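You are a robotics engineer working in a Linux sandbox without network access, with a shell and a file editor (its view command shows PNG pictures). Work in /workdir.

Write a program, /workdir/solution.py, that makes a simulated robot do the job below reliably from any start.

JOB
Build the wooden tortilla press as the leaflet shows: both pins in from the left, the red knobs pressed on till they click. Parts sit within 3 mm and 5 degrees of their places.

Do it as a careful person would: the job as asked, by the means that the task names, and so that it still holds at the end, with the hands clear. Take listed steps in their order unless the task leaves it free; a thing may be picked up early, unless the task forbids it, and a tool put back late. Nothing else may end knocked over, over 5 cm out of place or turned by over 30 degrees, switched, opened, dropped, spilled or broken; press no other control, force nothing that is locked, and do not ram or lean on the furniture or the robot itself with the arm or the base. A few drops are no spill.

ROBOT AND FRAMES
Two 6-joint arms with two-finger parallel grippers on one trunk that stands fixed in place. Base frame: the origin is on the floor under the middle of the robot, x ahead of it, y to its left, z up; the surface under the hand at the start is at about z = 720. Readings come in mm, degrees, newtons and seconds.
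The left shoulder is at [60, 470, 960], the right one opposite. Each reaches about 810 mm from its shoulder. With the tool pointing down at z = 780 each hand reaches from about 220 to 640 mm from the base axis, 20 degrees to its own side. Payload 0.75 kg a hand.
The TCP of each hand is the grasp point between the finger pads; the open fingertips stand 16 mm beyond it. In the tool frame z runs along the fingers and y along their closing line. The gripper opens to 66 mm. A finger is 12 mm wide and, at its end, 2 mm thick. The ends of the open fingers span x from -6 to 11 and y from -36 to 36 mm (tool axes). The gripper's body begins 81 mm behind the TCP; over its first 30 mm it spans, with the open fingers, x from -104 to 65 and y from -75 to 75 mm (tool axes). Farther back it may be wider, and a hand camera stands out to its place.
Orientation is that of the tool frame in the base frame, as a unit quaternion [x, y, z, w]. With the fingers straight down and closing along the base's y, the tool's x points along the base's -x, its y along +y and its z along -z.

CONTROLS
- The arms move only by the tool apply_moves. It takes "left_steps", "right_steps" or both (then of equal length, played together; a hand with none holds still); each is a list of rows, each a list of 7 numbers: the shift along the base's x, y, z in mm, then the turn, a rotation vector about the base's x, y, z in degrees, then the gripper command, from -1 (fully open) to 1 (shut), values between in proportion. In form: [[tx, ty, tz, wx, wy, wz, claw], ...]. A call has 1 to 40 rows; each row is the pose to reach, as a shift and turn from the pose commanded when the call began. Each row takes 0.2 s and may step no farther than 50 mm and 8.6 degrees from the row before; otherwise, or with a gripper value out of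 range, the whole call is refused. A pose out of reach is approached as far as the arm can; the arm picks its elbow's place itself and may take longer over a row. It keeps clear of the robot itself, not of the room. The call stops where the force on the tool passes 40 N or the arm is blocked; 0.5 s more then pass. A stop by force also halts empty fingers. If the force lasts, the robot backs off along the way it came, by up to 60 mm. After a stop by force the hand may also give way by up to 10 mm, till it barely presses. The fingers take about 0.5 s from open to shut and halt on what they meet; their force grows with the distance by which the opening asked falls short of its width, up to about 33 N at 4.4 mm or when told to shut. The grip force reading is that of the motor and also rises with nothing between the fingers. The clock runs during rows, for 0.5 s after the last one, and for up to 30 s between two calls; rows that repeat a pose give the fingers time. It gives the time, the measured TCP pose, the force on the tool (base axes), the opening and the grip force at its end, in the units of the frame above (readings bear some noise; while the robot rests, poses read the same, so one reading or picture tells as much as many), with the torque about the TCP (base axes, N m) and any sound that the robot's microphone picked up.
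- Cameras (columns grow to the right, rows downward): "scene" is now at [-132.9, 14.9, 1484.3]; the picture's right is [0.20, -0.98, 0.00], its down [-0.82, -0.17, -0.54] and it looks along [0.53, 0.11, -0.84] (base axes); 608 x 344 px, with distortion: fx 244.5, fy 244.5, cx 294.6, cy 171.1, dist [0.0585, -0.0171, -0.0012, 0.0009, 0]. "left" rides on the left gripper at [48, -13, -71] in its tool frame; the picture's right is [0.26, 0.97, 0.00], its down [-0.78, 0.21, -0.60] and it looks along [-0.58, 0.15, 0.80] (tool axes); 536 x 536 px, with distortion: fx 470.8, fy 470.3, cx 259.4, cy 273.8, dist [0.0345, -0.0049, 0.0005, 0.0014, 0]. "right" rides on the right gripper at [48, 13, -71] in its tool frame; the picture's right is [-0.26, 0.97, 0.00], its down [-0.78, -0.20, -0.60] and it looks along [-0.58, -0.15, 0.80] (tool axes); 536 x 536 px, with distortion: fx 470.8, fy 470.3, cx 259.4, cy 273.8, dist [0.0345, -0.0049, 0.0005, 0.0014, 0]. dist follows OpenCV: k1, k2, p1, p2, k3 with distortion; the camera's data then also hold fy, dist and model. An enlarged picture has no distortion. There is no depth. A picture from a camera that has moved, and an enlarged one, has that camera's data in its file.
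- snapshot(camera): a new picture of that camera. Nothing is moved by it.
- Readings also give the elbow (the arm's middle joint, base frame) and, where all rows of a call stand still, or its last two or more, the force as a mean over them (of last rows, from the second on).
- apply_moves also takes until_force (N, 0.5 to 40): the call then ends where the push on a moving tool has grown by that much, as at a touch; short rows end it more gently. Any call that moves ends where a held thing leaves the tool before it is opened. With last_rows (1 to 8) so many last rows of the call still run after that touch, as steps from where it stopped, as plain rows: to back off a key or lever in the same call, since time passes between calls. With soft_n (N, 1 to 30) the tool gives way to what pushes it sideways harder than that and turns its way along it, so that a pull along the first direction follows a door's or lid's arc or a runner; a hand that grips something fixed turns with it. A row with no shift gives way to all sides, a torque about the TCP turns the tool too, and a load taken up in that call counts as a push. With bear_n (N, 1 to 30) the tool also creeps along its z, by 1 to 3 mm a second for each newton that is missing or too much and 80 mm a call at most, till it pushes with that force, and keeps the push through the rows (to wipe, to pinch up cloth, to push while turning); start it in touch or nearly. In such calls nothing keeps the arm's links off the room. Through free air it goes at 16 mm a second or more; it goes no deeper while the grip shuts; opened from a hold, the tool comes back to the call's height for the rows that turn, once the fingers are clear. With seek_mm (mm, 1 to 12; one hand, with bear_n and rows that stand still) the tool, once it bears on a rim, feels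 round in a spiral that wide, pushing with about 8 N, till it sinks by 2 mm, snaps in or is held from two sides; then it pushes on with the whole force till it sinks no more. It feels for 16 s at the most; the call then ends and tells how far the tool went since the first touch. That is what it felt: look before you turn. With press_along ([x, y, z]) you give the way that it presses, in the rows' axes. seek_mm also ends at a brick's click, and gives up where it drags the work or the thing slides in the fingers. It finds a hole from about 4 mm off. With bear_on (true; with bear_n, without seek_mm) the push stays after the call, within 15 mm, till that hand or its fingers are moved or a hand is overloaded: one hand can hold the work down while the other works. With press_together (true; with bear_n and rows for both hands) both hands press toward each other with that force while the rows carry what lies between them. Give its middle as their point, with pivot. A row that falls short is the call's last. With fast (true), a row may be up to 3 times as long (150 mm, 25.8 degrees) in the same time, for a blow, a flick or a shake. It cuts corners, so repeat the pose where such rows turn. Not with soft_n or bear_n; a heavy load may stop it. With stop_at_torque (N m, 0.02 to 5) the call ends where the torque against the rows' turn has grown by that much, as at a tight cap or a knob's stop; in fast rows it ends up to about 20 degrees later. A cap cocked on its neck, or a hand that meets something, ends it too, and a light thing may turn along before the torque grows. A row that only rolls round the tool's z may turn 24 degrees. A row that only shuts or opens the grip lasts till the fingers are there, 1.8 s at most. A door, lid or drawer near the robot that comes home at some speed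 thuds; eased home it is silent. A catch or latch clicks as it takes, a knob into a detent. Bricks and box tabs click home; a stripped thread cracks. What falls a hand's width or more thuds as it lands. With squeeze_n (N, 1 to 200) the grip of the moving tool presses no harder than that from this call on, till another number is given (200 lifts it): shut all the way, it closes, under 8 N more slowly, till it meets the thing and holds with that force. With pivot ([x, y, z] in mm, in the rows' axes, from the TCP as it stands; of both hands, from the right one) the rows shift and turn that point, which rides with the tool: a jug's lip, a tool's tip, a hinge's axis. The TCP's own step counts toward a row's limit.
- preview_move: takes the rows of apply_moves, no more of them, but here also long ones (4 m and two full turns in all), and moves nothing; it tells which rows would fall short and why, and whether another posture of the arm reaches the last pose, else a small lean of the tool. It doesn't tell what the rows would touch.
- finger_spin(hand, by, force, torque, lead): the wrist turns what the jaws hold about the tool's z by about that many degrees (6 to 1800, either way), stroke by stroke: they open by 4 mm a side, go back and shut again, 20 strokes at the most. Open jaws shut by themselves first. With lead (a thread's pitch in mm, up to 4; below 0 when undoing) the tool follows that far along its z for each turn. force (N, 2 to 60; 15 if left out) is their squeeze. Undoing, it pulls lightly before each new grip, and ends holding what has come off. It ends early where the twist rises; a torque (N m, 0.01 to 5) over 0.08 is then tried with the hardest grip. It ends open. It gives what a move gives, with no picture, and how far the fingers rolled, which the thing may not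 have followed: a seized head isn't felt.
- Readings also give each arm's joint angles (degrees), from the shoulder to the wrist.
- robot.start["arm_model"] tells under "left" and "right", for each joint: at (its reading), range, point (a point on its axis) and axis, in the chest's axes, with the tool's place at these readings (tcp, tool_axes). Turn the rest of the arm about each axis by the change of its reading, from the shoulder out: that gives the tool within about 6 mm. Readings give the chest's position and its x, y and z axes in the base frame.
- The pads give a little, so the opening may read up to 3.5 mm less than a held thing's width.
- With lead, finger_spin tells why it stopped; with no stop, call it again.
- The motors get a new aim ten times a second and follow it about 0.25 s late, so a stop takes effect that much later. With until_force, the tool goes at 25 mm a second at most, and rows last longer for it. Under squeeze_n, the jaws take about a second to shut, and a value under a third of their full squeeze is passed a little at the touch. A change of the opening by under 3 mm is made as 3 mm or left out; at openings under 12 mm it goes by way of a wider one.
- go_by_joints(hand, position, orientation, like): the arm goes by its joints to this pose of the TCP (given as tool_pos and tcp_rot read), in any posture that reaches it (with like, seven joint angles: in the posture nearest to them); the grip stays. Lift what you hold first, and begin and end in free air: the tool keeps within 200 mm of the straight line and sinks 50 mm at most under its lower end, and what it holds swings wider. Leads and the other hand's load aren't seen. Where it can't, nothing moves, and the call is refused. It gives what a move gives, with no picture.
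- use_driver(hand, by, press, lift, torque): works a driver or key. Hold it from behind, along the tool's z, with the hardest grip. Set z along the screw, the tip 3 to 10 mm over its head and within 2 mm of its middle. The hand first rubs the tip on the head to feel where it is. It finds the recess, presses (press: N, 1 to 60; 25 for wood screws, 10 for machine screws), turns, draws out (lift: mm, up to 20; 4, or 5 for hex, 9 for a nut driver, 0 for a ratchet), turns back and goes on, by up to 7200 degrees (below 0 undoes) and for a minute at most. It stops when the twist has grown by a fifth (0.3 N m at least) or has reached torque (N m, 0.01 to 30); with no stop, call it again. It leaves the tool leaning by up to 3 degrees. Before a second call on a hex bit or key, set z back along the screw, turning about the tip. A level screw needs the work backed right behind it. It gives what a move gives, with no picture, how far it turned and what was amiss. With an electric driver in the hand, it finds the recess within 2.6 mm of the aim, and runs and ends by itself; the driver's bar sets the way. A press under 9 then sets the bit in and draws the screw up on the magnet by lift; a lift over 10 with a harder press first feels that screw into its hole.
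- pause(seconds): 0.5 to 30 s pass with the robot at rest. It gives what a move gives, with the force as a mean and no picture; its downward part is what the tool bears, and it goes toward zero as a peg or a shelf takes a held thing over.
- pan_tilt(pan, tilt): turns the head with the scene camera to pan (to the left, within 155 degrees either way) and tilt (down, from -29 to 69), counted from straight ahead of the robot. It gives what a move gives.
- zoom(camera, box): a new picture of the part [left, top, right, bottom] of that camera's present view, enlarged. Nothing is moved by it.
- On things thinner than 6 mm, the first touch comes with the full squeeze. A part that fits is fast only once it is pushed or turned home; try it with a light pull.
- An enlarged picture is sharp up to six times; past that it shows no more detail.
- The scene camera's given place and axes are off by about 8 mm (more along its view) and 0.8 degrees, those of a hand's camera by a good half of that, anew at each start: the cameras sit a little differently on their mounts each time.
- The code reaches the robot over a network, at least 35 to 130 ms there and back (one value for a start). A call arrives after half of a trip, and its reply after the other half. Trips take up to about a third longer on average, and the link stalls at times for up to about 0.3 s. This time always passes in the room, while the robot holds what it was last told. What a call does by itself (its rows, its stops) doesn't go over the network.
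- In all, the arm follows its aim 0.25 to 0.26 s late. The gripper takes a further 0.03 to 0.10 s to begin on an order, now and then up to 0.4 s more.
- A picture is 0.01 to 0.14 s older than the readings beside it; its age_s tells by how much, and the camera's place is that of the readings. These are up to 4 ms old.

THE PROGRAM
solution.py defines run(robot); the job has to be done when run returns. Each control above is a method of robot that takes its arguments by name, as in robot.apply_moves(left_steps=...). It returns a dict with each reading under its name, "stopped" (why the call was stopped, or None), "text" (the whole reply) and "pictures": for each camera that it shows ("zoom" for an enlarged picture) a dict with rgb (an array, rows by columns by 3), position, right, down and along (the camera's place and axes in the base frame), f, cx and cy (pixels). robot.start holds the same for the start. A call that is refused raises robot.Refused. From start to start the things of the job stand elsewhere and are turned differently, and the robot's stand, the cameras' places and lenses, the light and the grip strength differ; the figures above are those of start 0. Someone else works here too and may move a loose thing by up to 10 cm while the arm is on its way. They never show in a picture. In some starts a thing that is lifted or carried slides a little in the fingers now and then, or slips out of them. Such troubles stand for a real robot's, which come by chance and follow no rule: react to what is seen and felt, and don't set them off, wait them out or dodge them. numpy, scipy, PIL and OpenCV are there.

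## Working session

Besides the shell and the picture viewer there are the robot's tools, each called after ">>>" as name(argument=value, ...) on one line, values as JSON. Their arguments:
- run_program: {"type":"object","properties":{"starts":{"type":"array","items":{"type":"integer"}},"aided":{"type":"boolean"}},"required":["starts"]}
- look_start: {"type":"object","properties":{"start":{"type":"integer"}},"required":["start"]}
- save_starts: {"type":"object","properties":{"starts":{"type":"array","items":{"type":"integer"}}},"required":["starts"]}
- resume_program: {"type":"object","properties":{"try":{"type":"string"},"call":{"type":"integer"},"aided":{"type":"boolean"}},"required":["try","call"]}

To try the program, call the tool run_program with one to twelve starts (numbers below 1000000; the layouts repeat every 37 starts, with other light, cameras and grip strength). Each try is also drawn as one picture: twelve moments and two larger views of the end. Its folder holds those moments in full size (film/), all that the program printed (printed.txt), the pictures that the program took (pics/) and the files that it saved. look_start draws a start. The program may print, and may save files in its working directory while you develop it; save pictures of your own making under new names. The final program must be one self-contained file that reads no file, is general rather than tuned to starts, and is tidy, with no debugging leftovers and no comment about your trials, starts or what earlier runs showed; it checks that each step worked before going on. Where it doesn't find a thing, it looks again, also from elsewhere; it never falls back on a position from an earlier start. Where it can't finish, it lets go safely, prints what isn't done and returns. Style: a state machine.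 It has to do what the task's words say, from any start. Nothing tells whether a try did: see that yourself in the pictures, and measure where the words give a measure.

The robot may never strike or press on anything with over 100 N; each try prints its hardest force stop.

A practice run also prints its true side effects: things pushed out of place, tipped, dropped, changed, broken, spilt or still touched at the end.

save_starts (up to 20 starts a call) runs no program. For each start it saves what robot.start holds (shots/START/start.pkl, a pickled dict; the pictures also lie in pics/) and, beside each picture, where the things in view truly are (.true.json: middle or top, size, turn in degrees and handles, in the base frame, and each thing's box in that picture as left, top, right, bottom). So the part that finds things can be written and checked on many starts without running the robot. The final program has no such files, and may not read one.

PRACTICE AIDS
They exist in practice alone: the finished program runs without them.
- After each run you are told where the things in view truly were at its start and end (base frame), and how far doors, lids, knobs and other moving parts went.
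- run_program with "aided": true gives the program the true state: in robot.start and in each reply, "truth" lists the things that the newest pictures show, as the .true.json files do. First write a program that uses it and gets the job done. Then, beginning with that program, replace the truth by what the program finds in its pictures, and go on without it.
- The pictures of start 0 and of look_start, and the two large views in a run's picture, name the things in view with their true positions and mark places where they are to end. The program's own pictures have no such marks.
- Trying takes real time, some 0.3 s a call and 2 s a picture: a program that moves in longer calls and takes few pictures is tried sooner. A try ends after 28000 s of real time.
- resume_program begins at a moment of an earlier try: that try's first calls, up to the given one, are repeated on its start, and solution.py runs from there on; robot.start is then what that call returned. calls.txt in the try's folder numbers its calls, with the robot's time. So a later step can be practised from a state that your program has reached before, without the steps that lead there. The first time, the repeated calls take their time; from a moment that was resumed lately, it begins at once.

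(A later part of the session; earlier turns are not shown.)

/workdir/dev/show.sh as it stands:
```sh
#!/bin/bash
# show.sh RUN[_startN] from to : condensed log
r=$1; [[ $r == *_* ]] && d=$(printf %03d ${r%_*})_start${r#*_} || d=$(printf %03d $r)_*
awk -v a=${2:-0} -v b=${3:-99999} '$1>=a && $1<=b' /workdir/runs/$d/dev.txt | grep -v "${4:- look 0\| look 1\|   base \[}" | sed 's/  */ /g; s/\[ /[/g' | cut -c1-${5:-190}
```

```bash
cd /workdir; cat src/f_bench.py; cat src/z_dev.py
```

```text
# ------------------------------------------------------------------------------------------------ on the table

def turns_about(axis, count):
    return [pose(turn=axis * 360 * k / count) for k in range(count)]


# The rotations that leave a part looking the same, and the directions in a part that can point up when it rests.
SYMMETRIES = {"block": turns_about(Z, 2), "post": turns_about(Z, 2), "lever": turns_about(X, 2),
              "bar": [A @ B for A in turns_about(Z, 2) for B in turns_about(X, 2)],
              "pin": turns_about(Y, 24), "knob": turns_about(Y, 24), "lid": [pose()], "base": [pose()]}
UPWARD = {"block": [Z, X, Y, -Z], "post": [Z, X, Y, -Z], "lid": [Z], "lever": [Z, Y], "bar": [Z, Y], "base": [Z],
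          "pin": [unit(Z + Y / 14), -Y], "knob": [Z, Y, -Y]}


def resting_poses(kind, up, step):
    """A part at rest on z = 0 with its middle over the origin, in all headings that look different."""
    shape, axis = SHAPES[kind], np.cross(up, Z)
    T = pose(turn=(unit(axis) if axis.any() else X) * np.arccos(up[2]) / DEGREE)
    T[:3, 3] = -np.r_[carry(T, shape.middle)[:2], carry(T, shape.skin)[:, 2].min()]
    period = 360 / sum(np.allclose(carry(S, up), up) for S in SYMMETRIES[kind])
    headings = np.linspace(0, period, int(np.ceil(period / step)), endpoint=False)
    return [pose(turn=heading * Z) @ T for heading in headings]


def mismatch(kind, A, B):
    """The distance between the middles of a part at two poses, and the least angle between them."""
    middle = SHAPES[kind].middle
    angles = [np.arccos(np.clip((np.trace((inv(A) @ B @ S)[:3, :3]) - 1) / 2, -1, 1)) for S in SYMMETRIES[kind]]
    if kind in ("pin", "knob"):
        angles = [np.arccos(np.clip(A[:3, 1] @ B[:3, 1], -1, 1))]
    return length(carry(A, middle) - carry(B, middle)), min(angles) / DEGREE


def distinct(kind, poses, distance, angle, most=7):
    """The first few of the poses that differ from each other by a distance or by an angle."""
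    kept = []
    for T in poses:
        if all(np.any(np.greater(mismatch(kind, T, other), (distance, angle))) for other in kept):
            kept.append(T)
        if len(kept) == most:
            break
    return kept


def resting_base(along, tipping=(-145, -112)):
    """The pose of the base, in the board's axes, when its middle is drawn out to `along`.

    It rides on the near brackets with its far edge on the board, then tips till its near edge is on the table.
    """
    if along > -1.2:
        return pose((along, 0, BASE_THICKNESS))
    tilts = -(BRACKET_HEIGHT + BOARD_THICKNESS) / max(-11 - along, 100), BRACKET_HEIGHT / max(241 + along, 100)
    tilt = np.interp(along, tipping, tilts)
    return pose((along, 0, BRACKET_HEIGHT - (along + 126) * tilt), tilt / DEGREE * Y) @ pose(BASE_THICKNESS * Z)


TRACK = (-185, -150, -112, -90, -70, -55, -46, -39, -32, -25, -18, -11, -5, -1.5, -0.5, 0.5)  # the base's stops
ASKEW = np.array([-15.0, 4.0])  # how far its near and its far end are aside as it comes up to the far brackets


class Bench:
    """The board, the base and the loose parts, and the search for them."""

    def __init__(self, rig):
        self.belief = belief = rig.belief
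        self.rig, self.room = rig, rig.room
        self.board = belief.add(Body("board", rig.room, pose((560, 0, TABLE_Z + BOARD_THICKNESS))),
                                spread((45, 45, 3), (0.2, 0.2, 2)))
        self.base = belief.add(Body("base", self.board, pose(BASE_THICKNESS * Z)),
                               spread((0.8, 0.8, 0.1), (0.05, 0.05, 0.4)))
        for kind in ("leaflet", "shirt"):
            belief.add(Body(kind, self.board))
        self.parts = [belief.add(Body(kind, self.board, pose(place)), spread(1, 1))
                      for kind, places in STOCK.items() for place in places or [(0, 400, 0)]]
        for part in self.parts:
            part.known = False

    @property
    def things(self):
        return [body for body in (self.board, self.base, *self.parts) if body.known]

    @property
    def base_ends(self):
        """The middles of the base's near and far lower edge, in the board's axes."""
        return carry(self.base.local, [(-120, 0, -BASE_THICKNESS), (120, 0, -BASE_THICKNESS)])

    @property
    def along(self):
        return self.base_ends[:, 0].mean()

    @property
    def base_is_home(self):
        return self.along > -2.5 and self.base_ends[:, 2].max() < 2.5

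    def base_corners(self):
        """The side to which the base is turned, and how far its leading and trailing corner are in the far brackets."""
        corners = carry(self.base.local, [(120, 85, -BASE_THICKNESS), (120, -85, -BASE_THICKNESS)])[:, 0] - BRACKET_END
        return 1 if corners[1] > corners[0] else -1, corners.max(), corners.min()

    def course(self):
        """The next stage of the base's way home: how far along the board, and how far aside its near and far end.

        The far brackets leave a millimetre of play. So the base comes up askew and one corner goes in with room to
        spare. Then it swings straight, its far end bearing on that corner's bracket, while the other corner goes in.
        """
        (side, leading, trailing), ends = self.base_corners(), self.base_ends[:, 1]
        if leading > 1.5 and trailing < 3:
            near, far = side * ends
            swing = min(far - near, 7.5)
            return self.along + 3.5, side * (max(far - swing, -1.5) - np.array([far - near - swing, 0]))
        stop = next(stop for stop in TRACK if stop >= min(self.along + 2.5, 0))
        most = 0.45 * max(stop - self.along, 1)
        return stop, ends + (side * ASKEW * (trailing < 3) - ends).clip(-most, most)

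    def hitch(self, slack):
        """The end of the base (0 near, 1 far) that has to go sideways before it can slide on, and to where; or None."""
        side, leading, trailing = self.base_corners()
        near, far = side * self.base_ends[:, 1]
        if trailing >= 3 and far < 5:
            room = np.interp(self.along, (-25, -5, -1.5, 0), (14, 2.2, 1.3, 0.3))
            return (0, 0.0) if abs(near) > slack + room else None
        if leading > 1.5:
            return (1, -1.5 * side) if far > (2 if trailing > -2.5 else 9) + slack else None
        if leading > -42 and abs(far - ASKEW[1]) > np.interp(leading, (-42, -6), (13, 3.8)) + slack / 2:
            return 1, ASKEW[1] * side
        caught = abs(0.8 * near + 0.2 * far) < 1.5  # It has sunk between the near brackets and can only turn there.
        return (0, ASKEW[0] * side) if leading > -6 and far - near < 10 - slack and not caught else None

    def fit(self, views):
        """Fits all that is known, and open fingers, to the views. Gives the share of each body's edges found."""
        fingers = [finger for arm in self.rig.arms if arm.gap > 15 for finger in arm.fingers]
        return self.rig.look(views, self.things + fingers)

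    def floors(self, spots):
        """The points over these spots on which a thing could rest: level ones, and those on the press with its tilt."""
        origins, depth = np.c_[spots, np.full(len(spots), TABLE_Z + 200)], np.full(len(spots), 205.0)
        tilted = np.zeros(len(spots), bool)
        for body in self.things:
            if body.root is self.room:
                back = inv(body.pose)
                reach = SHAPES[body.kind].cast(carry(back, origins), -back[:3, 2])
                tilted, depth = np.where(reach < depth, body.rides_on(self.base), tilted), np.minimum(depth, reach)
        points = origins - np.outer(depth, Z)
        return (points[~tilted], pose()), (points[tilted], pose(turn=turn_of(self.base.pose)))

    def guesses(self, kind, search, centre, radius):
        """Poses in which a part could rest near a point, the most likely first."""
        step, found = 1.6 * search.coarse, []
        inner = list(PATCHES[kind].values())[0].mean(axis=0)
        floors = self.floors(grid(centre[:2] - radius, centre[:2] + radius, step))
        for (spots, tilt), up in itertools.product(floors, UPWARD[kind]):
            poses = [tilt @ T for T in resting_poses(kind, up, step / SHAPES[kind].size / DEGREE) if len(spots)]
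            for T in poses:
                if T is poses[0] or length(inner - SHAPES[kind].middle) > 12:
                    shifts = spots[search.tinted(kind, spots + carry(T, inner))]
                if len(shifts):
                    merit = search.rate(kind, T, shifts)[0]
                    found += [(merit[i], shifted(T, shifts[i])) for i in np.argsort(-merit)[:4]]
        return [T for merit, T in sorted(found, key=lambda guess: -guess[0]) if merit > 0.05]

    def overlaps(self, body, T):
        shape = SHAPES[body.kind]
        core = carry(T, (shape.skin + shape.middle) / 2)
        others = [other for other in self.things if other not in (self.board, body)]
        return any(SHAPES[other.kind].gap(carry(inv(other.pose), core)) < 0 for other in others)

    def merit(self, body, views, shares, sight=0.1):
        """How well the views bear out a body's pose, for each view's worth of it in them, counting at least `sight`."""
        merit, seen = Search(self.belief, views, [body], 1.2).weigh(body, shares.get(body, 0))
        return merit / max(seen, sight)

    def choose(self, body, views, guesses, parent, least):
        """Tries guesses (pose, deviations, their frame), and keeps the best one if its merit is at least `least`."""
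        belief, judge = self.belief, Search(self.belief, views, [body], 1.2)
        saved, best = belief.save(), (0.0, None)
        for T, deviations, frame in guesses:
            belief.put(body, parent, T, deviations, frame)
            counts = np.array(list(belief.fit(views, [body]).values())).reshape(-1, 2)
            merit, seen = judge.weigh(body, counts[:, 0] @ counts[:, 1] / max(counts[:, 0].sum(), 1))
            better = merit > max(best[0], least * seen) and seen > 0.3
            if better and not (parent is self.board and self.overlaps(body, body.pose)):
                best = (merit, belief.save())
            belief.restore(saved)
        belief.restore(best[1] or saved)
        for view in views:
            view.pose = view.camera.pose
        return best[1] is not None

    def find_again(self, part, views):
        """Searches the views for a part that is not quite where it was."""
        before, part.known = part.pose, False
        return (self.choose(part, views, [(before, spread(3, 3), pose(part.middle))], part.parent, 0.55)
                or self.find_in_stock(part, views) or self.find(part, views, part.middle, 125))

    def find_in_stock(self, part, views):
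        places = [self.board.pose @ pose(place) for place in STOCK[part.kind]]
        guesses = [(T, spread((0.8, 0.8, 0.3), (0.6, 0.6, 1.5)), T) for T in places if not self.overlaps(part, T)]
        return self.choose(part, views, guesses, self.board, 0.38)

    def find(self, part, views, centre, radius):
        """Searches the views for a part that is not known at present, and tells whether it was found."""
        shape, least = SHAPES[part.kind], 0.68 if part.kind in ("block", "post", "bar", "lid") else 0.58
        coarse, tilt = max(3.0, shape.size / 14), 4 if part.kind == "bar" else 1.5
        poses = self.guesses(part.kind, Search(self.belief, views, (), coarse), centre, radius)
        poses = distinct(part.kind, (T for T in poses if not self.overlaps(part, T)), 3 * coarse, 25)
        flat = spread((coarse, coarse, 0.6 * tilt), (tilt, tilt, 6))
        leaning = spread((2 * coarse, 2 * coarse, 8), (12, 12, 9))
        rounds = [[(T, deviations, pose(carry(T, shape.middle))) for T in poses[:count]]
                  for deviations, count in ((flat, 7), (leaning, 3))]
        return any(self.choose(part, views, guesses, self.board, least) for guesses in rounds)

    def base_guesses(self, views):
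        """Poses for the base along the whole track on which it is drawn out, the most likely first."""
        search = Search(self.belief, views, [body for body in self.things if body.rides_on(self.base)], 5.0)
        asides, guesses = grid((0, -36, 0), (0, 36, 0), 6), []
        track = [*(resting_base(along, (-110, -109)) for along in range(-240, -110, 6)),
                 *(resting_base(along, (-146, -145)) for along in range(-144, 1, 6))]
        for rest, yaw in itertools.product(track, range(-12, 13, 3)):
            T = self.board.pose @ rest @ pose(turn=yaw * Z)
            merit = search.rate("base", T, asides)[0]
            guesses.append((merit.max(), shifted(T, asides[merit.argmax()])))
        return [T for _, T in sorted(guesses, key=lambda guess: -guess[0])]

    def fit_base(self, views, guesses, least):
        """Fits the base from guesses (pose, deviations). Gives the shares of the best fit, if that is good enough."""
        saved, best = self.belief.save(), (least, None, None)
        for T, deviations in guesses:
            self.belief.put(self.base, self.board, T, deviations)
            shares = self.fit(views)
            if shares.get(self.base, 0) > best[0]:
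                best = (shares[self.base] + 0.03, shares, self.belief.save())
            self.belief.restore(saved)
        self.belief.restore(best[2] or saved)
        return best[1]

    def find_base(self, views):
        """Searches the views for the base, first near where it was. Gives the shares of the fit."""
        near = [(self.base.pose, scale * spread((1, 1.3, 0.3), (0.4, 0.3, 0.5))) for scale in (0.5, 3, 8)]
        wide = spread((4, 4, 2), (1, 2.5, 2))
        shares = (self.fit_base(views, near, 0.6)
                  or self.fit_base(views, [(T, wide) for T in self.base_guesses(views)[:4]], 0.72))
        if not shares:
            raise Trouble("the base is not to be seen")
        return shares

    def find_in_hand(self, arm, views, shares):
        """Searches the views for a part that may have slid or swung in the fingers. Tells whether it is seen."""
        part, pads, found = arm.held, arm.pose @ pose(FINGERTIP - 6 * Z), []
        search, slides = Search(self.belief, views, [part], 2.5), grid((-32, 0, -20), (32, 0, 32), 4) @ pads[:3, :3].T
        for swing in range(-90, 91, 6):
            T = pads @ pose(turn=swing * Y) @ inv(pads) @ part.pose
            merit = search.rate(part.kind, T, slides)[0]
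            found += [(merit[i], shifted(T, slides[i])) for i in np.argsort(-merit)[:3]]
        poses = [T for _, T in sorted(found, key=lambda guess: -guess[0])]
        pinched = [T for T in poses if SHAPES[part.kind].gap((inv(T) @ pads)[None, :3, 3]) < 8]
        deviations = spread((2.5, 0.4, 2.5), (0.8, 3.5, 0.8))
        guesses = [(T, deviations, pads) for T in [part.pose, *distinct(part.kind, pinched, 7, 10)[:3]]]
        present = self.merit(part, views, shares)
        return (self.choose(part, views, guesses, arm.tool, max(0.3, present + 0.08))
                or present > 0.3 or shares.get(part, 0) > 0.5)

# ---- development harness (not part of the final program)
import json as _json, pickle as _pickle, sys as _sys, types as _types, time as _time, os as _os
np.set_printoptions(precision=1, suppress=True, linewidth=170)
_DEV = dict(n=0, looks=0, log=None, t=0.0, job=None, truth=None, cpu=_time.process_time())

def _say(*a):
    if _DEV.get('out') is None: _DEV['out'] = open('dev.txt', 'w')
    print('%4d %5.0f' % (_DEV['n'], _DEV['t']), *a, file=_DEV['out'], flush=True)

def _register():
    m = _types.ModuleType('sol'); m.__dict__.update(globals()); _sys.modules['sol'] = m
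    for k, v in list(globals().items()):
        if isinstance(v, type) and v.__module__ in (globals().get('__name__'), 'builtins') and k[0].isupper(): v.__module__ = 'sol'

Rig.__getstate__ = lambda s: {k: v for k, v in s.__dict__.items() if k != 'robot'}
View.__getstate__ = lambda s: {k: v for k, v in s.__dict__.items() if k not in ('maps', 'tone', 'rgb')} | {'png': cv2.imencode('.jpg', s.rgb, [cv2.IMWRITE_JPEG_QUALITY, 97, cv2.IMWRITE_JPEG_SAMPLING_FACTOR, cv2.IMWRITE_JPEG_SAMPLING_FACTOR_444])[1]}
def _setview(s, d):
    s.__dict__.update(d); s.rgb = cv2.imdecode(d['png'], 1); s.maps = {}
    s.tone = cv2.GaussianBlur(np.sqrt(s.rgb.astype(np.float32) / 255 + 0.02), (0, 0), 0.7)
View.__setstate__ = _setview
def _dump(name, what):
    _os.makedirs('st', exist_ok=True)
    with open('st/%s.pkl' % name, 'wb') as f: _pickle.dump(what, f)

_call = Rig.call
def _logged_call(s, name, **k):
    before = {a.name: a.q.tolist() for a in s.arms}
    r = _call(s, name, **k)
    _DEV['n'] += 1; _DEV['t'] = r.get('t', _DEV['t'])
    if r.get('truth'): _DEV['truth'] = r['truth']
    if _DEV['log'] is None: _DEV['log'] = open('log.jsonl', 'w')
    d = {a: b for a, b in r.items() if a not in ('pictures', 'text', 'arm_model', 'truth')}
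    d.update(n=_DEV['n'], name=name, args=k if name != 'apply_moves' else {a: (len(b) if a.endswith('steps') else b) for a, b in k.items()}, before=before,
             arms={a.name: dict(q=a.q, cmd=getattr(a, 'command', None), sense=a.sense, lead=a.lead, aim=a.aim, true=a.pose, held=a.held.kind if a.held else None) for a in s.arms})
    _DEV['log'].write(_json.dumps(d, default=lambda x: x.tolist()) + '\n'); _DEV['log'].flush()
    if r['stopped']: _say('STOP', r['stopped'][:150])
    for line in r['text'].split('\n'):
        if any(w in line.lower() for w in ('sound', 'heard', 'click', 'thud')): _say('SOUND', line[:150])
    return r
Rig.call = _logged_call

def _overlay(b, v, bodies):
    im = v.rgb.copy()
    for body, ch in b.visible(v, bodies).items():
        for u in b.samples(v, body, ch)[1]:
            cv2.circle(im, (int(round(u[0] * 16)), int(round(u[1] * 16))), 11, (0, 255, 255) if body.kind in ('finger', 'knob', 'bar', 'block', 'post') else (0, 0, 255), -1, cv2.LINE_AA, 4)
    return im

def _montage(name, ims):
    _os.makedirs('ov', exist_ok=True)
    h = max(i.shape[0] for i in ims)
    cv2.imwrite('ov/%s.jpg' % name, np.hstack([np.pad(i, ((0, h - i.shape[0]), (0, 0), (0, 0))) for i in ims])[:, :, ::-1], [cv2.IMWRITE_JPEG_QUALITY, 92])

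_look = Rig.look
def _logged_look(s, views, bodies, *a, **k):
    _DEV['looks'] += 1; tag = '%04d_%03d' % (_DEV['n'], _DEV['looks'])
    _dump('look' + tag, (_DEV['job'], views, bodies, a, k, _DEV['truth']))
    before = {arm: arm.pose for arm in s.arms}; t = _time.process_time()
    r = _look(s, views, bodies, *a, **k)
    _say('look', tag, ' '.join('%s %.2f' % (b.kind, x) for b, x in r.items()), '|', ' '.join('%s %.1f/%.1f' % (arm.name[0], *apart(T, arm.pose)) for arm, T in before.items()), 'cpu %.1f' % (_time.process_time() - t))
    _montage(tag, [_overlay(s.belief, v, [b for b in bodies if b.known]) for v in views])
    return r
Rig.look = _logged_look
```

```bash
cd /workdir; dev/show.sh 37_84 478 529 "zzzz" 260
```

```text
 478 741 ===== mate lever 1 cpu 195
 480 741 look 0480_080 board 0.89 base 0.88 lid 0.91 lever 0.86 knob 0.83 knob 0.83 block 0.66 block 0.96 bar 0.97 pin 0.76 finger 0.97 finger 0.61 | l 0.1/0.0 r 0.4/0.2 cpu 0.8
 480 741 base [-213.4 -1.4 30. ] [-0. -4.8 -1.6] ends [[-330.5, 1.9, -8.0], [-91.5, -4.9, 12.2]]
 480 741 watch True nose [219.8 -189.1 -52.9] ang 4.4 sd [0.7 0.3 0.7 0.4 0.4 0.2] F [6.9 4.2 -9. ] gap 23.2
 481 747 travel l [291.8 104.2 929.8] miss 5.4 0.5 q [41. 14. 104. 40. 64. -45.]
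 482 751 travel r [358.6 -41.8 878.9] miss 3.8 0.3 q [63. 31. 79. -21. 61. -108.]
 483 752 settle r 1 calls miss [1.2 -0.1 2.1] ang 0.6 F [-0.9 -1.6 3.4]
 486 752 look 0486_081 board 0.91 base 0.91 lid 0.88 lever 0.69 knob 0.84 knob 1.00 post 0.94 post 0.85 block 0.95 bar 0.95 pin 1.00 finger 0.89 finger 0.93 finger 0.92 finger 0.57 | l 1.3/0.3 r 2.0/0.5 cpu 1.9
 486 752 base [-213.2 -1.4 29.8] [-0. -4.9 -1.6] ends [[-330.3, 1.9, -8.3], [-91.3, -4.9, 12.1]]
 486 752 watch True nose [-1.7 -0.2 57.5] ang 1.3 sd [0.2 0.2 0.3 0.3 0.1 0.1] F [-0.9 -1.6 3.4] gap 23.2
 488 760 settle r 2 calls miss [0.3 0.5 0.9] ang 0.4 F [-8.5 -15.5 0.9]
 491 760 look 0491_082 board 0.91 base 0.91 lid 0.91 lever 0.67 knob 0.85 knob 1.00 post 0.91 post 0.84 block 0.95 bar 0.91 pin 1.00 finger 0.93 finger 0.88 finger 0.92 finger 0.60 | l 0.3/0.0 r 0.1/0.2 cpu 1.4
 491 760 base [-213.1 -1.4 29.7] [-0. -4.9 -1.6] ends [[-330.2, 1.9, -8.4], [-91.2, -4.9, 12.1]]
 491 760 watch True nose [-0.4 -0.5 36.8] ang 0.5 sd [0.2 0.2 0.2 0.2 0.1 0.1] F [-8.5 -15.5 0.9] gap 23.2
 494 768 settle r 3 calls miss [-0.5 0.3 0.6] ang 0.3 F [7.1 13.3 -6.2]
 498 775 settle r 3 calls miss [-0.5 -0.7 -0.8] ang 0.7 F [-2.2 -3.2 3.2]
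 501 775 look 0501_083 board 0.90 base 0.90 lid 0.86 lever 0.73 knob 0.81 knob 1.00 post 0.91 post 0.85 block 0.97 bar 0.90 pin 1.00 finger 0.94 finger 0.92 finger 0.75 finger 0.62 | l 0.1/0.0 r 0.3/0.1 cpu 1.3
 501 775 base [-213. -1.5 29.7] [0. -4.9 -1.6] ends [[-330.1, 1.8, -8.5], [-91.1, -4.9, 12.1]]
 501 775 watch True nose [0.9 -0. 38.6] ang 18.7 sd [0.2 0.2 0.2 0.2 0.1 0.1] F [-2.2 -3.2 3.2] gap 23.2
 504 782 settle r 3 calls miss [0.1 0.2 0.8] ang 0.5 F [1.2 3.5 -2.1]
 507 786 settle r 3 calls miss [0.8 0. 0.7] ang 1.0 F [6.3 9.9 -8.4]
 510 790 settle r 3 calls miss [-0.5 -0.9 0.4] ang 0.5 F [9.4 15.6 -6.4]
 512 795 press 1 calls r miss [-0.2 0.5 1.3] F [1.3 -2.8 -7.7]
 515 795 look 0515_084 board 0.88 base 0.86 lid 0.84 lever 0.71 knob 0.91 post 0.91 post 0.69 block 0.97 bar 0.86 finger 0.89 finger 0.92 finger 0.93 finger 0.59 | l 0.0/0.0 r 0.9/0.2 cpu 1.5
 515 795 base [-213.3 -1.4 29.6] [-0.2 -4.9 -1.6] ends [[-330.4, 1.7, -8.5], [-91.4, -4.8, 12.0]]
 515 795 watch True nose [-0.4 -0.4 16.6] ang 0.5 sd [0.2 0.2 0.3 0.2 0.1 0.1] F [1.3 -2.8 -7.7] gap 23.2
 518 804 settle r 3 calls miss [-0.5 -0.3 0.5] ang 0.8 F [6.9 14. -6.8]
 519 805 press 1 calls r miss [1. -0. 2.2] F [-8.4 -16.9 1. ]
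 520 806 press 1 calls r miss [-0.1 0.1 1.6] F [-9.2 -16.4 0.5]
 523 806 look 0523_085 board 0.88 base 0.88 lid 0.84 lever 0.75 knob 0.77 post 0.91 post 0.81 bar 0.84 finger 0.93 finger 0.82 finger 0.93 finger 0.60 | l 0.1/0.0 r 0.4/0.1 cpu 1.4
 523 806 base [-213.2 -1.8 29.7] [-0.1 -4.9 -1.8] ends [[-330.2, 1.8, -8.6], [-91.3, -5.6, 12.1]]
 523 806 watch True nose [0.3 -0.2 3.4] ang 2.0 sd [0.2 0.2 0.3 0.2 0.2 0.1] F [-9.2 -16.4 0.5] gap 23.2
 525 814 settle r 2 calls miss [-0.1 0.3 0.4] ang 0.2 F [1.1 1.5 -8.8]
 526 815 press 1 calls r miss [-0. 0.2 1.9] F [-5.6 -11. 3. ]
 526 815 ! watch the lever has slipped from the fingers
 526 815 TROUBLE the lever has slipped from the fingers
 527 816 grip r 38 -> 37.6
 528 819 ===== next_step lever 1 cpu 219
 528 819 placed pressure bar [-10.4 -0.5 45.1] [-0.2 -0. 0.6] misfit [-0.3 1. 0.7]
 528 819 ===== pick lever 2 cpu 219
 529 819 look 0529_086 board 0.83 base 0.89 lid 0.83 post 0.88 post 0.87 bar 0.20 pin 0.58 | l 0.0/0.0 r 0.0/0.0 cpu 0.7
 529 819 ! look_at_base the bar is not where it was put
 529 819 TROUBLE the bar is not where it was put
 529 819 ===== next_step lever 2 cpu 221
 529 819 placed hinge knob [100.5 -43.8 27.3] [0.1 0. 0.6] misfit [0. 0.5 0.6]
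 529 819 ===== pick pressure bar 2 cpu 221
```

```bash
cd /workdir; dev/show.sh 37_85 442 506 "zzzz" 260
```

```text
 442 725 ===== mate lever 1 cpu 202
 444 725 look 0444_079 board 0.92 base 0.92 lid 0.90 lever 0.82 knob 0.92 knob 0.88 post 0.96 post 0.93 block 0.80 block 0.91 bar 1.00 pin 0.90 finger 0.93 finger 0.69 | l 0.1/0.0 r 0.5/0.2 cpu 0.7
 444 725 base [-207.3 -2. 29.8] [0.1 -5.2 0.2] ends [[-324.3, -2.4, -9.0], [-85.3, -1.5, 12.8]]
 444 725 watch True nose [208. -191. -54.5] ang 5.8 sd [0.6 0.3 0.7 0.4 0.2 0.2] F [-4.2 -1.8 -9.8] gap 23.4
 445 732 travel l [297.7 147.3 923.1] miss 7.2 0.7 q [34. 10. 110. 46. 64. -48.]
 446 737 travel r [364.7 11.8 877.5] miss 3.1 0.5 q [64. 40. 63. -21. 68. 67.]
 447 738 settle r 1 calls miss [0.7 0.2 1.6] ang 0.2 F [-4.1 -8.1 2. ]
 450 738 look 0450_080 board 0.91 base 0.91 lid 0.88 lever 0.68 knob 1.00 knob 1.00 post 0.91 post 0.95 block 1.00 bar 0.95 pin 1.00 finger 0.94 finger 0.97 finger 0.91 finger 0.71 | l 1.0/0.3 r 0.9/0.6 cpu 1.4
 450 738 base [-207.3 -2.1 29.7] [0.1 -5.2 0.3] ends [[-324.2, -2.5, -9.1], [-85.2, -1.5, 12.8]]
 450 738 watch True nose [-1.8 -0.2 59. ] ang 0.7 sd [0.2 0.3 0.3 0.3 0.1 0.1] F [-4.1 -8.1 2. ] gap 23.4
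 455 750 settle r 5 calls miss [-0.6 -0.7 -0.2] ang 0.4 F [10.5 20.2 -5. ]
 458 750 look 0458_081 board 0.91 base 0.90 lid 0.85 lever 0.74 knob 1.00 knob 1.00 post 0.92 post 0.97 block 0.99 bar 0.96 pin 1.00 finger 0.94 finger 0.97 finger 0.94 finger 0.71 | l 0.1/0.1 r 0.3/0.2 cpu 1.2
 458 750 base [-207.2 -2.1 29.7] [0.1 -5.2 0.3] ends [[-324.2, -2.6, -9.1], [-85.2, -1.5, 12.8]]
 458 750 watch True nose [0.3 0.5 38.8] ang 0.5 sd [0.2 0.2 0.3 0.2 0.1 0.1] F [10.5 20.2 -5. ] gap 23.4
 465 763 settle r 7 calls miss [-0. -0.5 -0.8] ang 0.4 F [-4.4 -9.6 1.3]
 469 770 settle r 3 calls miss [1.3 1.7 1.9] ang 0.5 F [-2.6 -4. -2.3]
 472 770 look 0472_082 board 0.92 base 0.92 lid 0.86 lever 0.71 knob 1.00 knob 1.00 post 0.96 post 0.96 block 0.98 bar 0.98 pin 1.00 finger 0.94 finger 0.98 finger 0.94 finger 0.73 | l 0.0/0.0 r 0.5/0.2 cpu 1.4
 472 770 base [-207.4 -2.1 29.7] [0.1 -5.2 0.3] ends [[-324.4, -2.6, -9.1], [-85.4, -1.5, 12.7]]
 472 770 watch True nose [-1.5 -2.5 35.6] ang 17.7 sd [0.2 0.2 0.3 0.2 0.1 0.1] F [-2.6 -4. -2.3] gap 23.4
 475 780 settle r 3 calls miss [0.8 0.5 0.4] ang 0.3 F [-2. -4.4 -8.4]
 478 784 settle r 3 calls miss [-0.6 1. 1. ] ang 0.5 F [6.1 11.4 -6.8]
 481 787 settle r 3 calls miss [0.8 0.8 1. ] ang 0.3 F [0.7 4.1 -3. ]
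 483 793 press 1 calls r miss [1.6 2.5 3.9] F [1.6 2.7 -7.2]
 486 793 look 0486_083 board 0.88 base 0.87 lid 0.86 lever 0.77 knob 1.00 post 0.95 post 0.63 block 0.97 bar 0.91 finger 0.94 finger 0.99 finger 0.90 finger 0.71 | l 0.1/0.0 r 0.4/0.1 cpu 1.5
 486 793 base [-207.3 -2.3 29.6] [0. -5.2 0.3] ends [[-324.3, -2.8, -9.2], [-85.3, -1.6, 12.6]]
 486 793 watch True nose [-2. -2.3 14.8] ang 0.6 sd [0.2 0.2 0.3 0.2 0.1 0.1] F [1.6 2.7 -7.2] gap 23.4
 489 803 settle r 3 calls miss [1. 1.2 1.9] ang 0.4 F [4.2 7.8 -7.5]
 490 804 press 1 calls r miss [1.9 2.8 6.3] F [-11.3 -22.4 0.9]
 491 805 press 1 calls r miss [2.2 2.3 4. ] F [-11.9 -22.1 1.7]
 494 805 look 0494_084 board 0.91 base 0.90 lid 0.86 lever 0.80 knob 0.91 post 0.97 post 0.89 block 0.91 bar 0.90 finger 0.95 finger 0.99 finger 0.87 finger 0.71 | l 0.1/0.0 r 0.3/0.1 cpu 1.3
 494 805 base [-207.2 -2.4 29.5] [-0.1 -5.2 0.2] ends [[-324.1, -2.8, -9.3], [-85.1, -2.0, 12.4]]
 494 805 watch True nose [-2.3 -1.7 0.6] ang 1.9 sd [0.2 0.2 0.3 0.2 0.1 0.1] F [-11.9 -22.1 1.7] gap 23.4
 497 814 settle r 3 calls miss [0.9 0.6 1.7] ang 0.4 F [3.2 4.8 -8.4]
 498 816 press 1 calls r miss [0.1 -1. 0.5] F [-12.6 -23.8 5.3]
 501 816 look 0501_085 board 0.89 base 0.88 lid 0.84 lever 0.82 knob 0.91 post 0.87 post 0.94 block 0.88 bar 0.92 finger 0.97 finger 0.99 finger 0.95 finger 0.70 | l 0.0/0.0 r 0.1/0.0 cpu 1.3
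 501 816 base [-207.1 -2.4 29.4] [-0.1 -5.3 0.2] ends [[-324.1, -2.8, -9.4], [-85.1, -2.1, 12.5]]
 501 816 watch True nose [-0.3 -0. -0.4] ang 0.8 sd [0.2 0.2 0.3 0.2 0.1 0.1] F [-12.6 -23.8 5.3] gap 23.4
 502 822 grip r 38 -> 38.4
 505 822 look 0505_086 board 0.48 base 0.36 lid 0.25 lever 0.34 knob 0.39 knob 0.96 post 0.23 post 0.39 block 0.23 block 0.52 bar 0.31 pin 0.39 finger 0.97 finger 0.95 finger 0.71 finger 0.30 | l 0.0/0.0 r 0.3/0.1 cpu 2.6
 505 822 look 0505_087 board 0.41 base 0.32 lid 0.24 lever 0.30 knob 0.31 knob 0.96 post 0.34 post 0.26 block 0.34 block 0.45 bar 0.31 pin 0.31 finger 0.97 finger 0.95 finger 0.71 finger 0.30 | l 0.0/0.0 r 0.1/0.0 cpu 2.2
 505 822 look 0505_088 board 0.39 base 0.32 lid 0.26 lever 0.28 knob 0.52 knob 0.96 post 0.27 post 0.32 block 0.38 block 0.62 bar 0.33 pin 0.52 finger 0.97 finger 0.95 finger 0.71 finger 0.30 | l 0.0/0.0 r 0.0/0.0 cpu 0.8
 505 822 look 0505_089 board 0.44 base 0.33 lid 0.25 lever 0.35 knob 0.50 knob 0.97 post 0.31 post 0.33 block 0.26 block 0.51 bar 0.31 pin 0.50 finger 0.97 finger 0.95 finger 0.71 finger 0.30 | l 0.2/0.0 r 0.1/0.1 cpu 1.7
 505 822 look 0505_090 board 0.63 base 0.58 lid 0.35 lever 0.35 knob 0.69 knob 0.96 post 0.96 post 0.67 block 0.31 block 0.41 bar 0.28 pin 0.69 finger 0.97 finger 0.95 finger 0.71 finger 0.30 | l 0.1/0.0 r 0.6/0.0 cpu 0.9
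 505 822 look 0505_091 board 0.47 base 0.40 lid 0.31 lever 0.29 knob 0.04 knob 0.99 post 0.45 post 0.59 block 0.24 block 0.68 bar 0.46 pin 0.05 finger 0.97 finger 0.95 finger 0.71 finger 0.30 | l 0.1/0.0 r 0.2/0.1 cpu 5.0
 505 822 look 0505_092 board 0.52 base 0.22 lid 0.18 lever 0.29 knob 0.22 knob 0.97 post 0.27 post 0.19 block 0.21 bar 0.23 pin 0.22 finger 0.97 finger 0.95 finger 0.71 finger 0.30 | l 0.0/0.0 r 0.1/0.1 cpu 2.0
 505 822 look 0505_093 board 0.41 base 0.29 lid 0.28 lever 0.29 knob 0.13 knob 0.98 post 0.30 post 0.23 block 0.21 bar 0.29 pin 0.13 finger 0.97 finger 0.95 finger 0.71 finger 0.30 | l 0.0/0.0 r 0.1/0.1 cpu 3.5
 505 822 look 0505_094 board 0.50 base 0.33 lid 0.24 lever 0.42 knob 0.12 knob 0.96 post 0.16 post 0.25 block 0.72 bar 0.40 pin 0.12 finger 0.97 finger 0.95 finger 0.71 finger 0.30 | l 0.0/0.0 r 0.0/0.0 cpu 1.7
 505 822 look 0505_095 board 0.69 base 0.22 lid 0.18 lever 0.23 knob 0.21 knob 0.99 post 0.20 post 0.18 block 0.27 bar 0.46 pin 0.21 finger 0.97 finger 0.95 finger 0.71 finger 0.30 | l 0.1/0.0 r 0.1/0.1 cpu 2.4
 505 822 ! look_at_base the base is not to be seen
 505 822 TROUBLE the base is not to be seen
 506 853 ===== next_step lever 1 cpu 261
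 506 853 placed pressure bar [-10.6 0.7 45.3] [0. 0.1 0.5] misfit [-0. 0.8 0.6]
 506 853 ===== pick lever 2 cpu 261
 506 853 ===== next_step lever 2 cpu 261
 506 853 placed lever [0.7 -0.1 64.9] [0. -0. 0.1] misfit [-0. 0.3 0.1]
 506 853 ===== pick lever pin 1 cpu 261
 506 853 plan pin [624.5 196.4 739.3] left cost 0.7+1.9 z [0.26, -0.25, -0.93] open 36 tip [0. 7.6 -1.4]
```

```bash
cd /workdir; ls /tmp/heavy/037_start84/ov | tail -20; ls runs/037_start84 runs/037_start84/film; python3 - <<'E'
import json
for run,a,b in (('037_start84',515,529),('037_start85',494,506)):
    for l in open(f'/workdir/runs/{run}/log.jsonl'):
        d=json.loads(l)
        if a<=d['n']<=b:
            print(d['n'],d['name'],d.get('args'),'gap',d.get('right_finger_gap'),'gf',d.get('right_grip_force'),'F',d.get('right_contact_force'),'M',d.get('right_moment'),d.get('right_tool_pos'),d.get('stopped'))
E
```

```text
0529_086.jpg
0533_087.jpg
0534_088.jpg
0538_089.jpg
0545_090.jpg
0545_091.jpg
0547_092.jpg
0547_093.jpg
0547_094.jpg
0549_095.jpg
0549_096.jpg
0549_097.jpg
0552_098.jpg
0552_099.jpg
0564_100.jpg
0564_101.jpg
0564_102.jpg
0571_103.jpg
0571_104.jpg
0571_105.jpg
runs/037_start84:
calls.txt
dev.txt
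film
film.png
log.jsonl
printed.txt
solution.py
st

runs/037_start84/film:
00_0s.png
01_43s.png
02_84s.png
03_118s.png
04_149s.png
05_224s.png
06_287s.png
07_403s.png
08_506s.png
09_629s.png
10_869s.png
11_941s.png
515 zoom {'camera': 'left', 'box': [0.0, 0.0, 536.0, 536.0]} gap None gf None F None M None None None
516 apply_moves {'right_steps': 3} gap 23.2 gf 33.1 F [-8.0, -17.0, 1.0] M [0.26, -0.16, 0.16] [353.9, -32.2, 852.0] None
517 apply_moves {'right_steps': 3} gap 23.2 gf 32.8 F [8.1, 15.9, -5.8] M [0.05, -0.09, 0.15] [355.6, -33.7, 851.6] None
518 apply_moves {'right_steps': 3} gap 23.2 gf 32.8 F [6.9, 14.0, -6.8] M [-0.21, 0.0, -0.06] [355.3, -33.1, 852.6] None
519 apply_moves {'right_steps': 4} gap 23.2 gf 33.1 F [-8.4, -16.9, 1.0] M [0.26, -0.09, 0.14] [354.6, -33.5, 842.8] None
520 apply_moves {'right_steps': 4} gap 23.2 gf 33.4 F [-9.2, -16.4, 0.5] M [0.25, -0.19, 0.15] [356.4, -34.3, 836.8] None
521 zoom {'camera': 'scene', 'box': [224.5, 157.6, 395.0, 254.1]} gap None gf None F None M None None None
522 zoom {'camera': 'right', 'box': [0.0, 0.0, 536.0, 536.0]} gap None gf None F None M None None None
523 zoom {'camera': 'left', 'box': [0.0, 0.0, 536.0, 536.0]} gap None gf None F None M None None None
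524 apply_moves {'right_steps': 4} gap 23.2 gf 32.8 F [10.0, 19.7, -6.6] M [-0.27, 0.18, -0.18] [355.7, -33.2, 839.9] None
525 apply_moves {'right_steps': 3} gap 23.2 gf 33.0 F [1.1, 1.5, -8.8] M [0.25, -0.14, 0.16] [355.5, -32.8, 840.3] None
526 apply_moves {'right_steps': 4} gap 15.8 gf 32.6 F [-5.6, -11.0, 3.0] M [-0.21, 0.06, -0.05] [356.0, -33.2, 833.2] None
527 apply_moves {'right_steps': 4} gap 37.6 gf 0.0 F [3.0, 5.2, -2.2] M [0.13, 0.09, 0.03] [355.5, -33.0, 833.1] None
528 apply_moves {'right_steps': 11} gap 37.6 gf 0.0 F [1.3, 0.0, -8.8] M [0.27, -0.21, 0.13] [350.8, -32.2, 892.6] None
529 zoom {'camera': 'scene', 'box': [230.0, 133.8, 388.8, 223.6]} gap None gf None F None M None None None
494 zoom {'camera': 'left', 'box': [0.0, 0.0, 531.4, 531.4]} gap None gf None F None M None None None
495 apply_moves {'right_steps': 4} gap 23.4 gf 33.1 F [11.3, 25.2, -4.8] M [-0.35, 0.01, -0.1] [371.4, 7.2, 839.1] None
496 apply_moves {'right_steps': 3} gap 23.4 gf 33.0 F [2.6, 6.2, -8.6] M [0.27, -0.17, 0.1] [371.7, 7.2, 839.1] None
497 apply_moves {'right_steps': 3} gap 23.4 gf 33.5 F [3.2, 4.8, -8.4] M [0.27, -0.17, 0.1] [371.7, 7.1, 839.6] None
498 apply_moves {'right_steps': 3} gap 23.4 gf 32.9 F [-12.6, -23.8, 5.3] M [0.21, 0.05, 0.1] [372.9, 9.0, 835.9] None
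499 zoom {'camera': 'scene', 'box': [209.7, 156.5, 374.1, 249.5]} gap None gf None F None M None None None
500 zoom {'camera': 'right', 'box': [0.0, 0.0, 536.0, 536.0]} gap None gf None F None M None None None
501 zoom {'camera': 'left', 'box': [0.0, 0.0, 533.3, 533.3]} gap None gf None F None M None None None
502 apply_moves {'right_steps': 4} gap 38.4 gf 0.1 F [-0.8, -0.6, -3.3] M [0.1, -0.15, 0.08] [374.8, 6.4, 830.2] None
503 zoom {'camera': 'scene', 'box': [209.8, 156.5, 374.2, 249.5]} gap None gf None F None M None None None
504 zoom {'camera': 'right', 'box': [0.0, 0.0, 536.0, 536.0]} gap None gf None F None M None None None
505 zoom {'camera': 'left', 'box': [0.0, 0.0, 532.8, 532.8]} gap None gf None F None M None None None
506 apply_moves {'right_steps': 11} gap 38.4 gf 0.0 F [-1.3, -2.3, -8.9] M [0.29, -0.21, 0.12] [368.0, 6.2, 892.0] None
```

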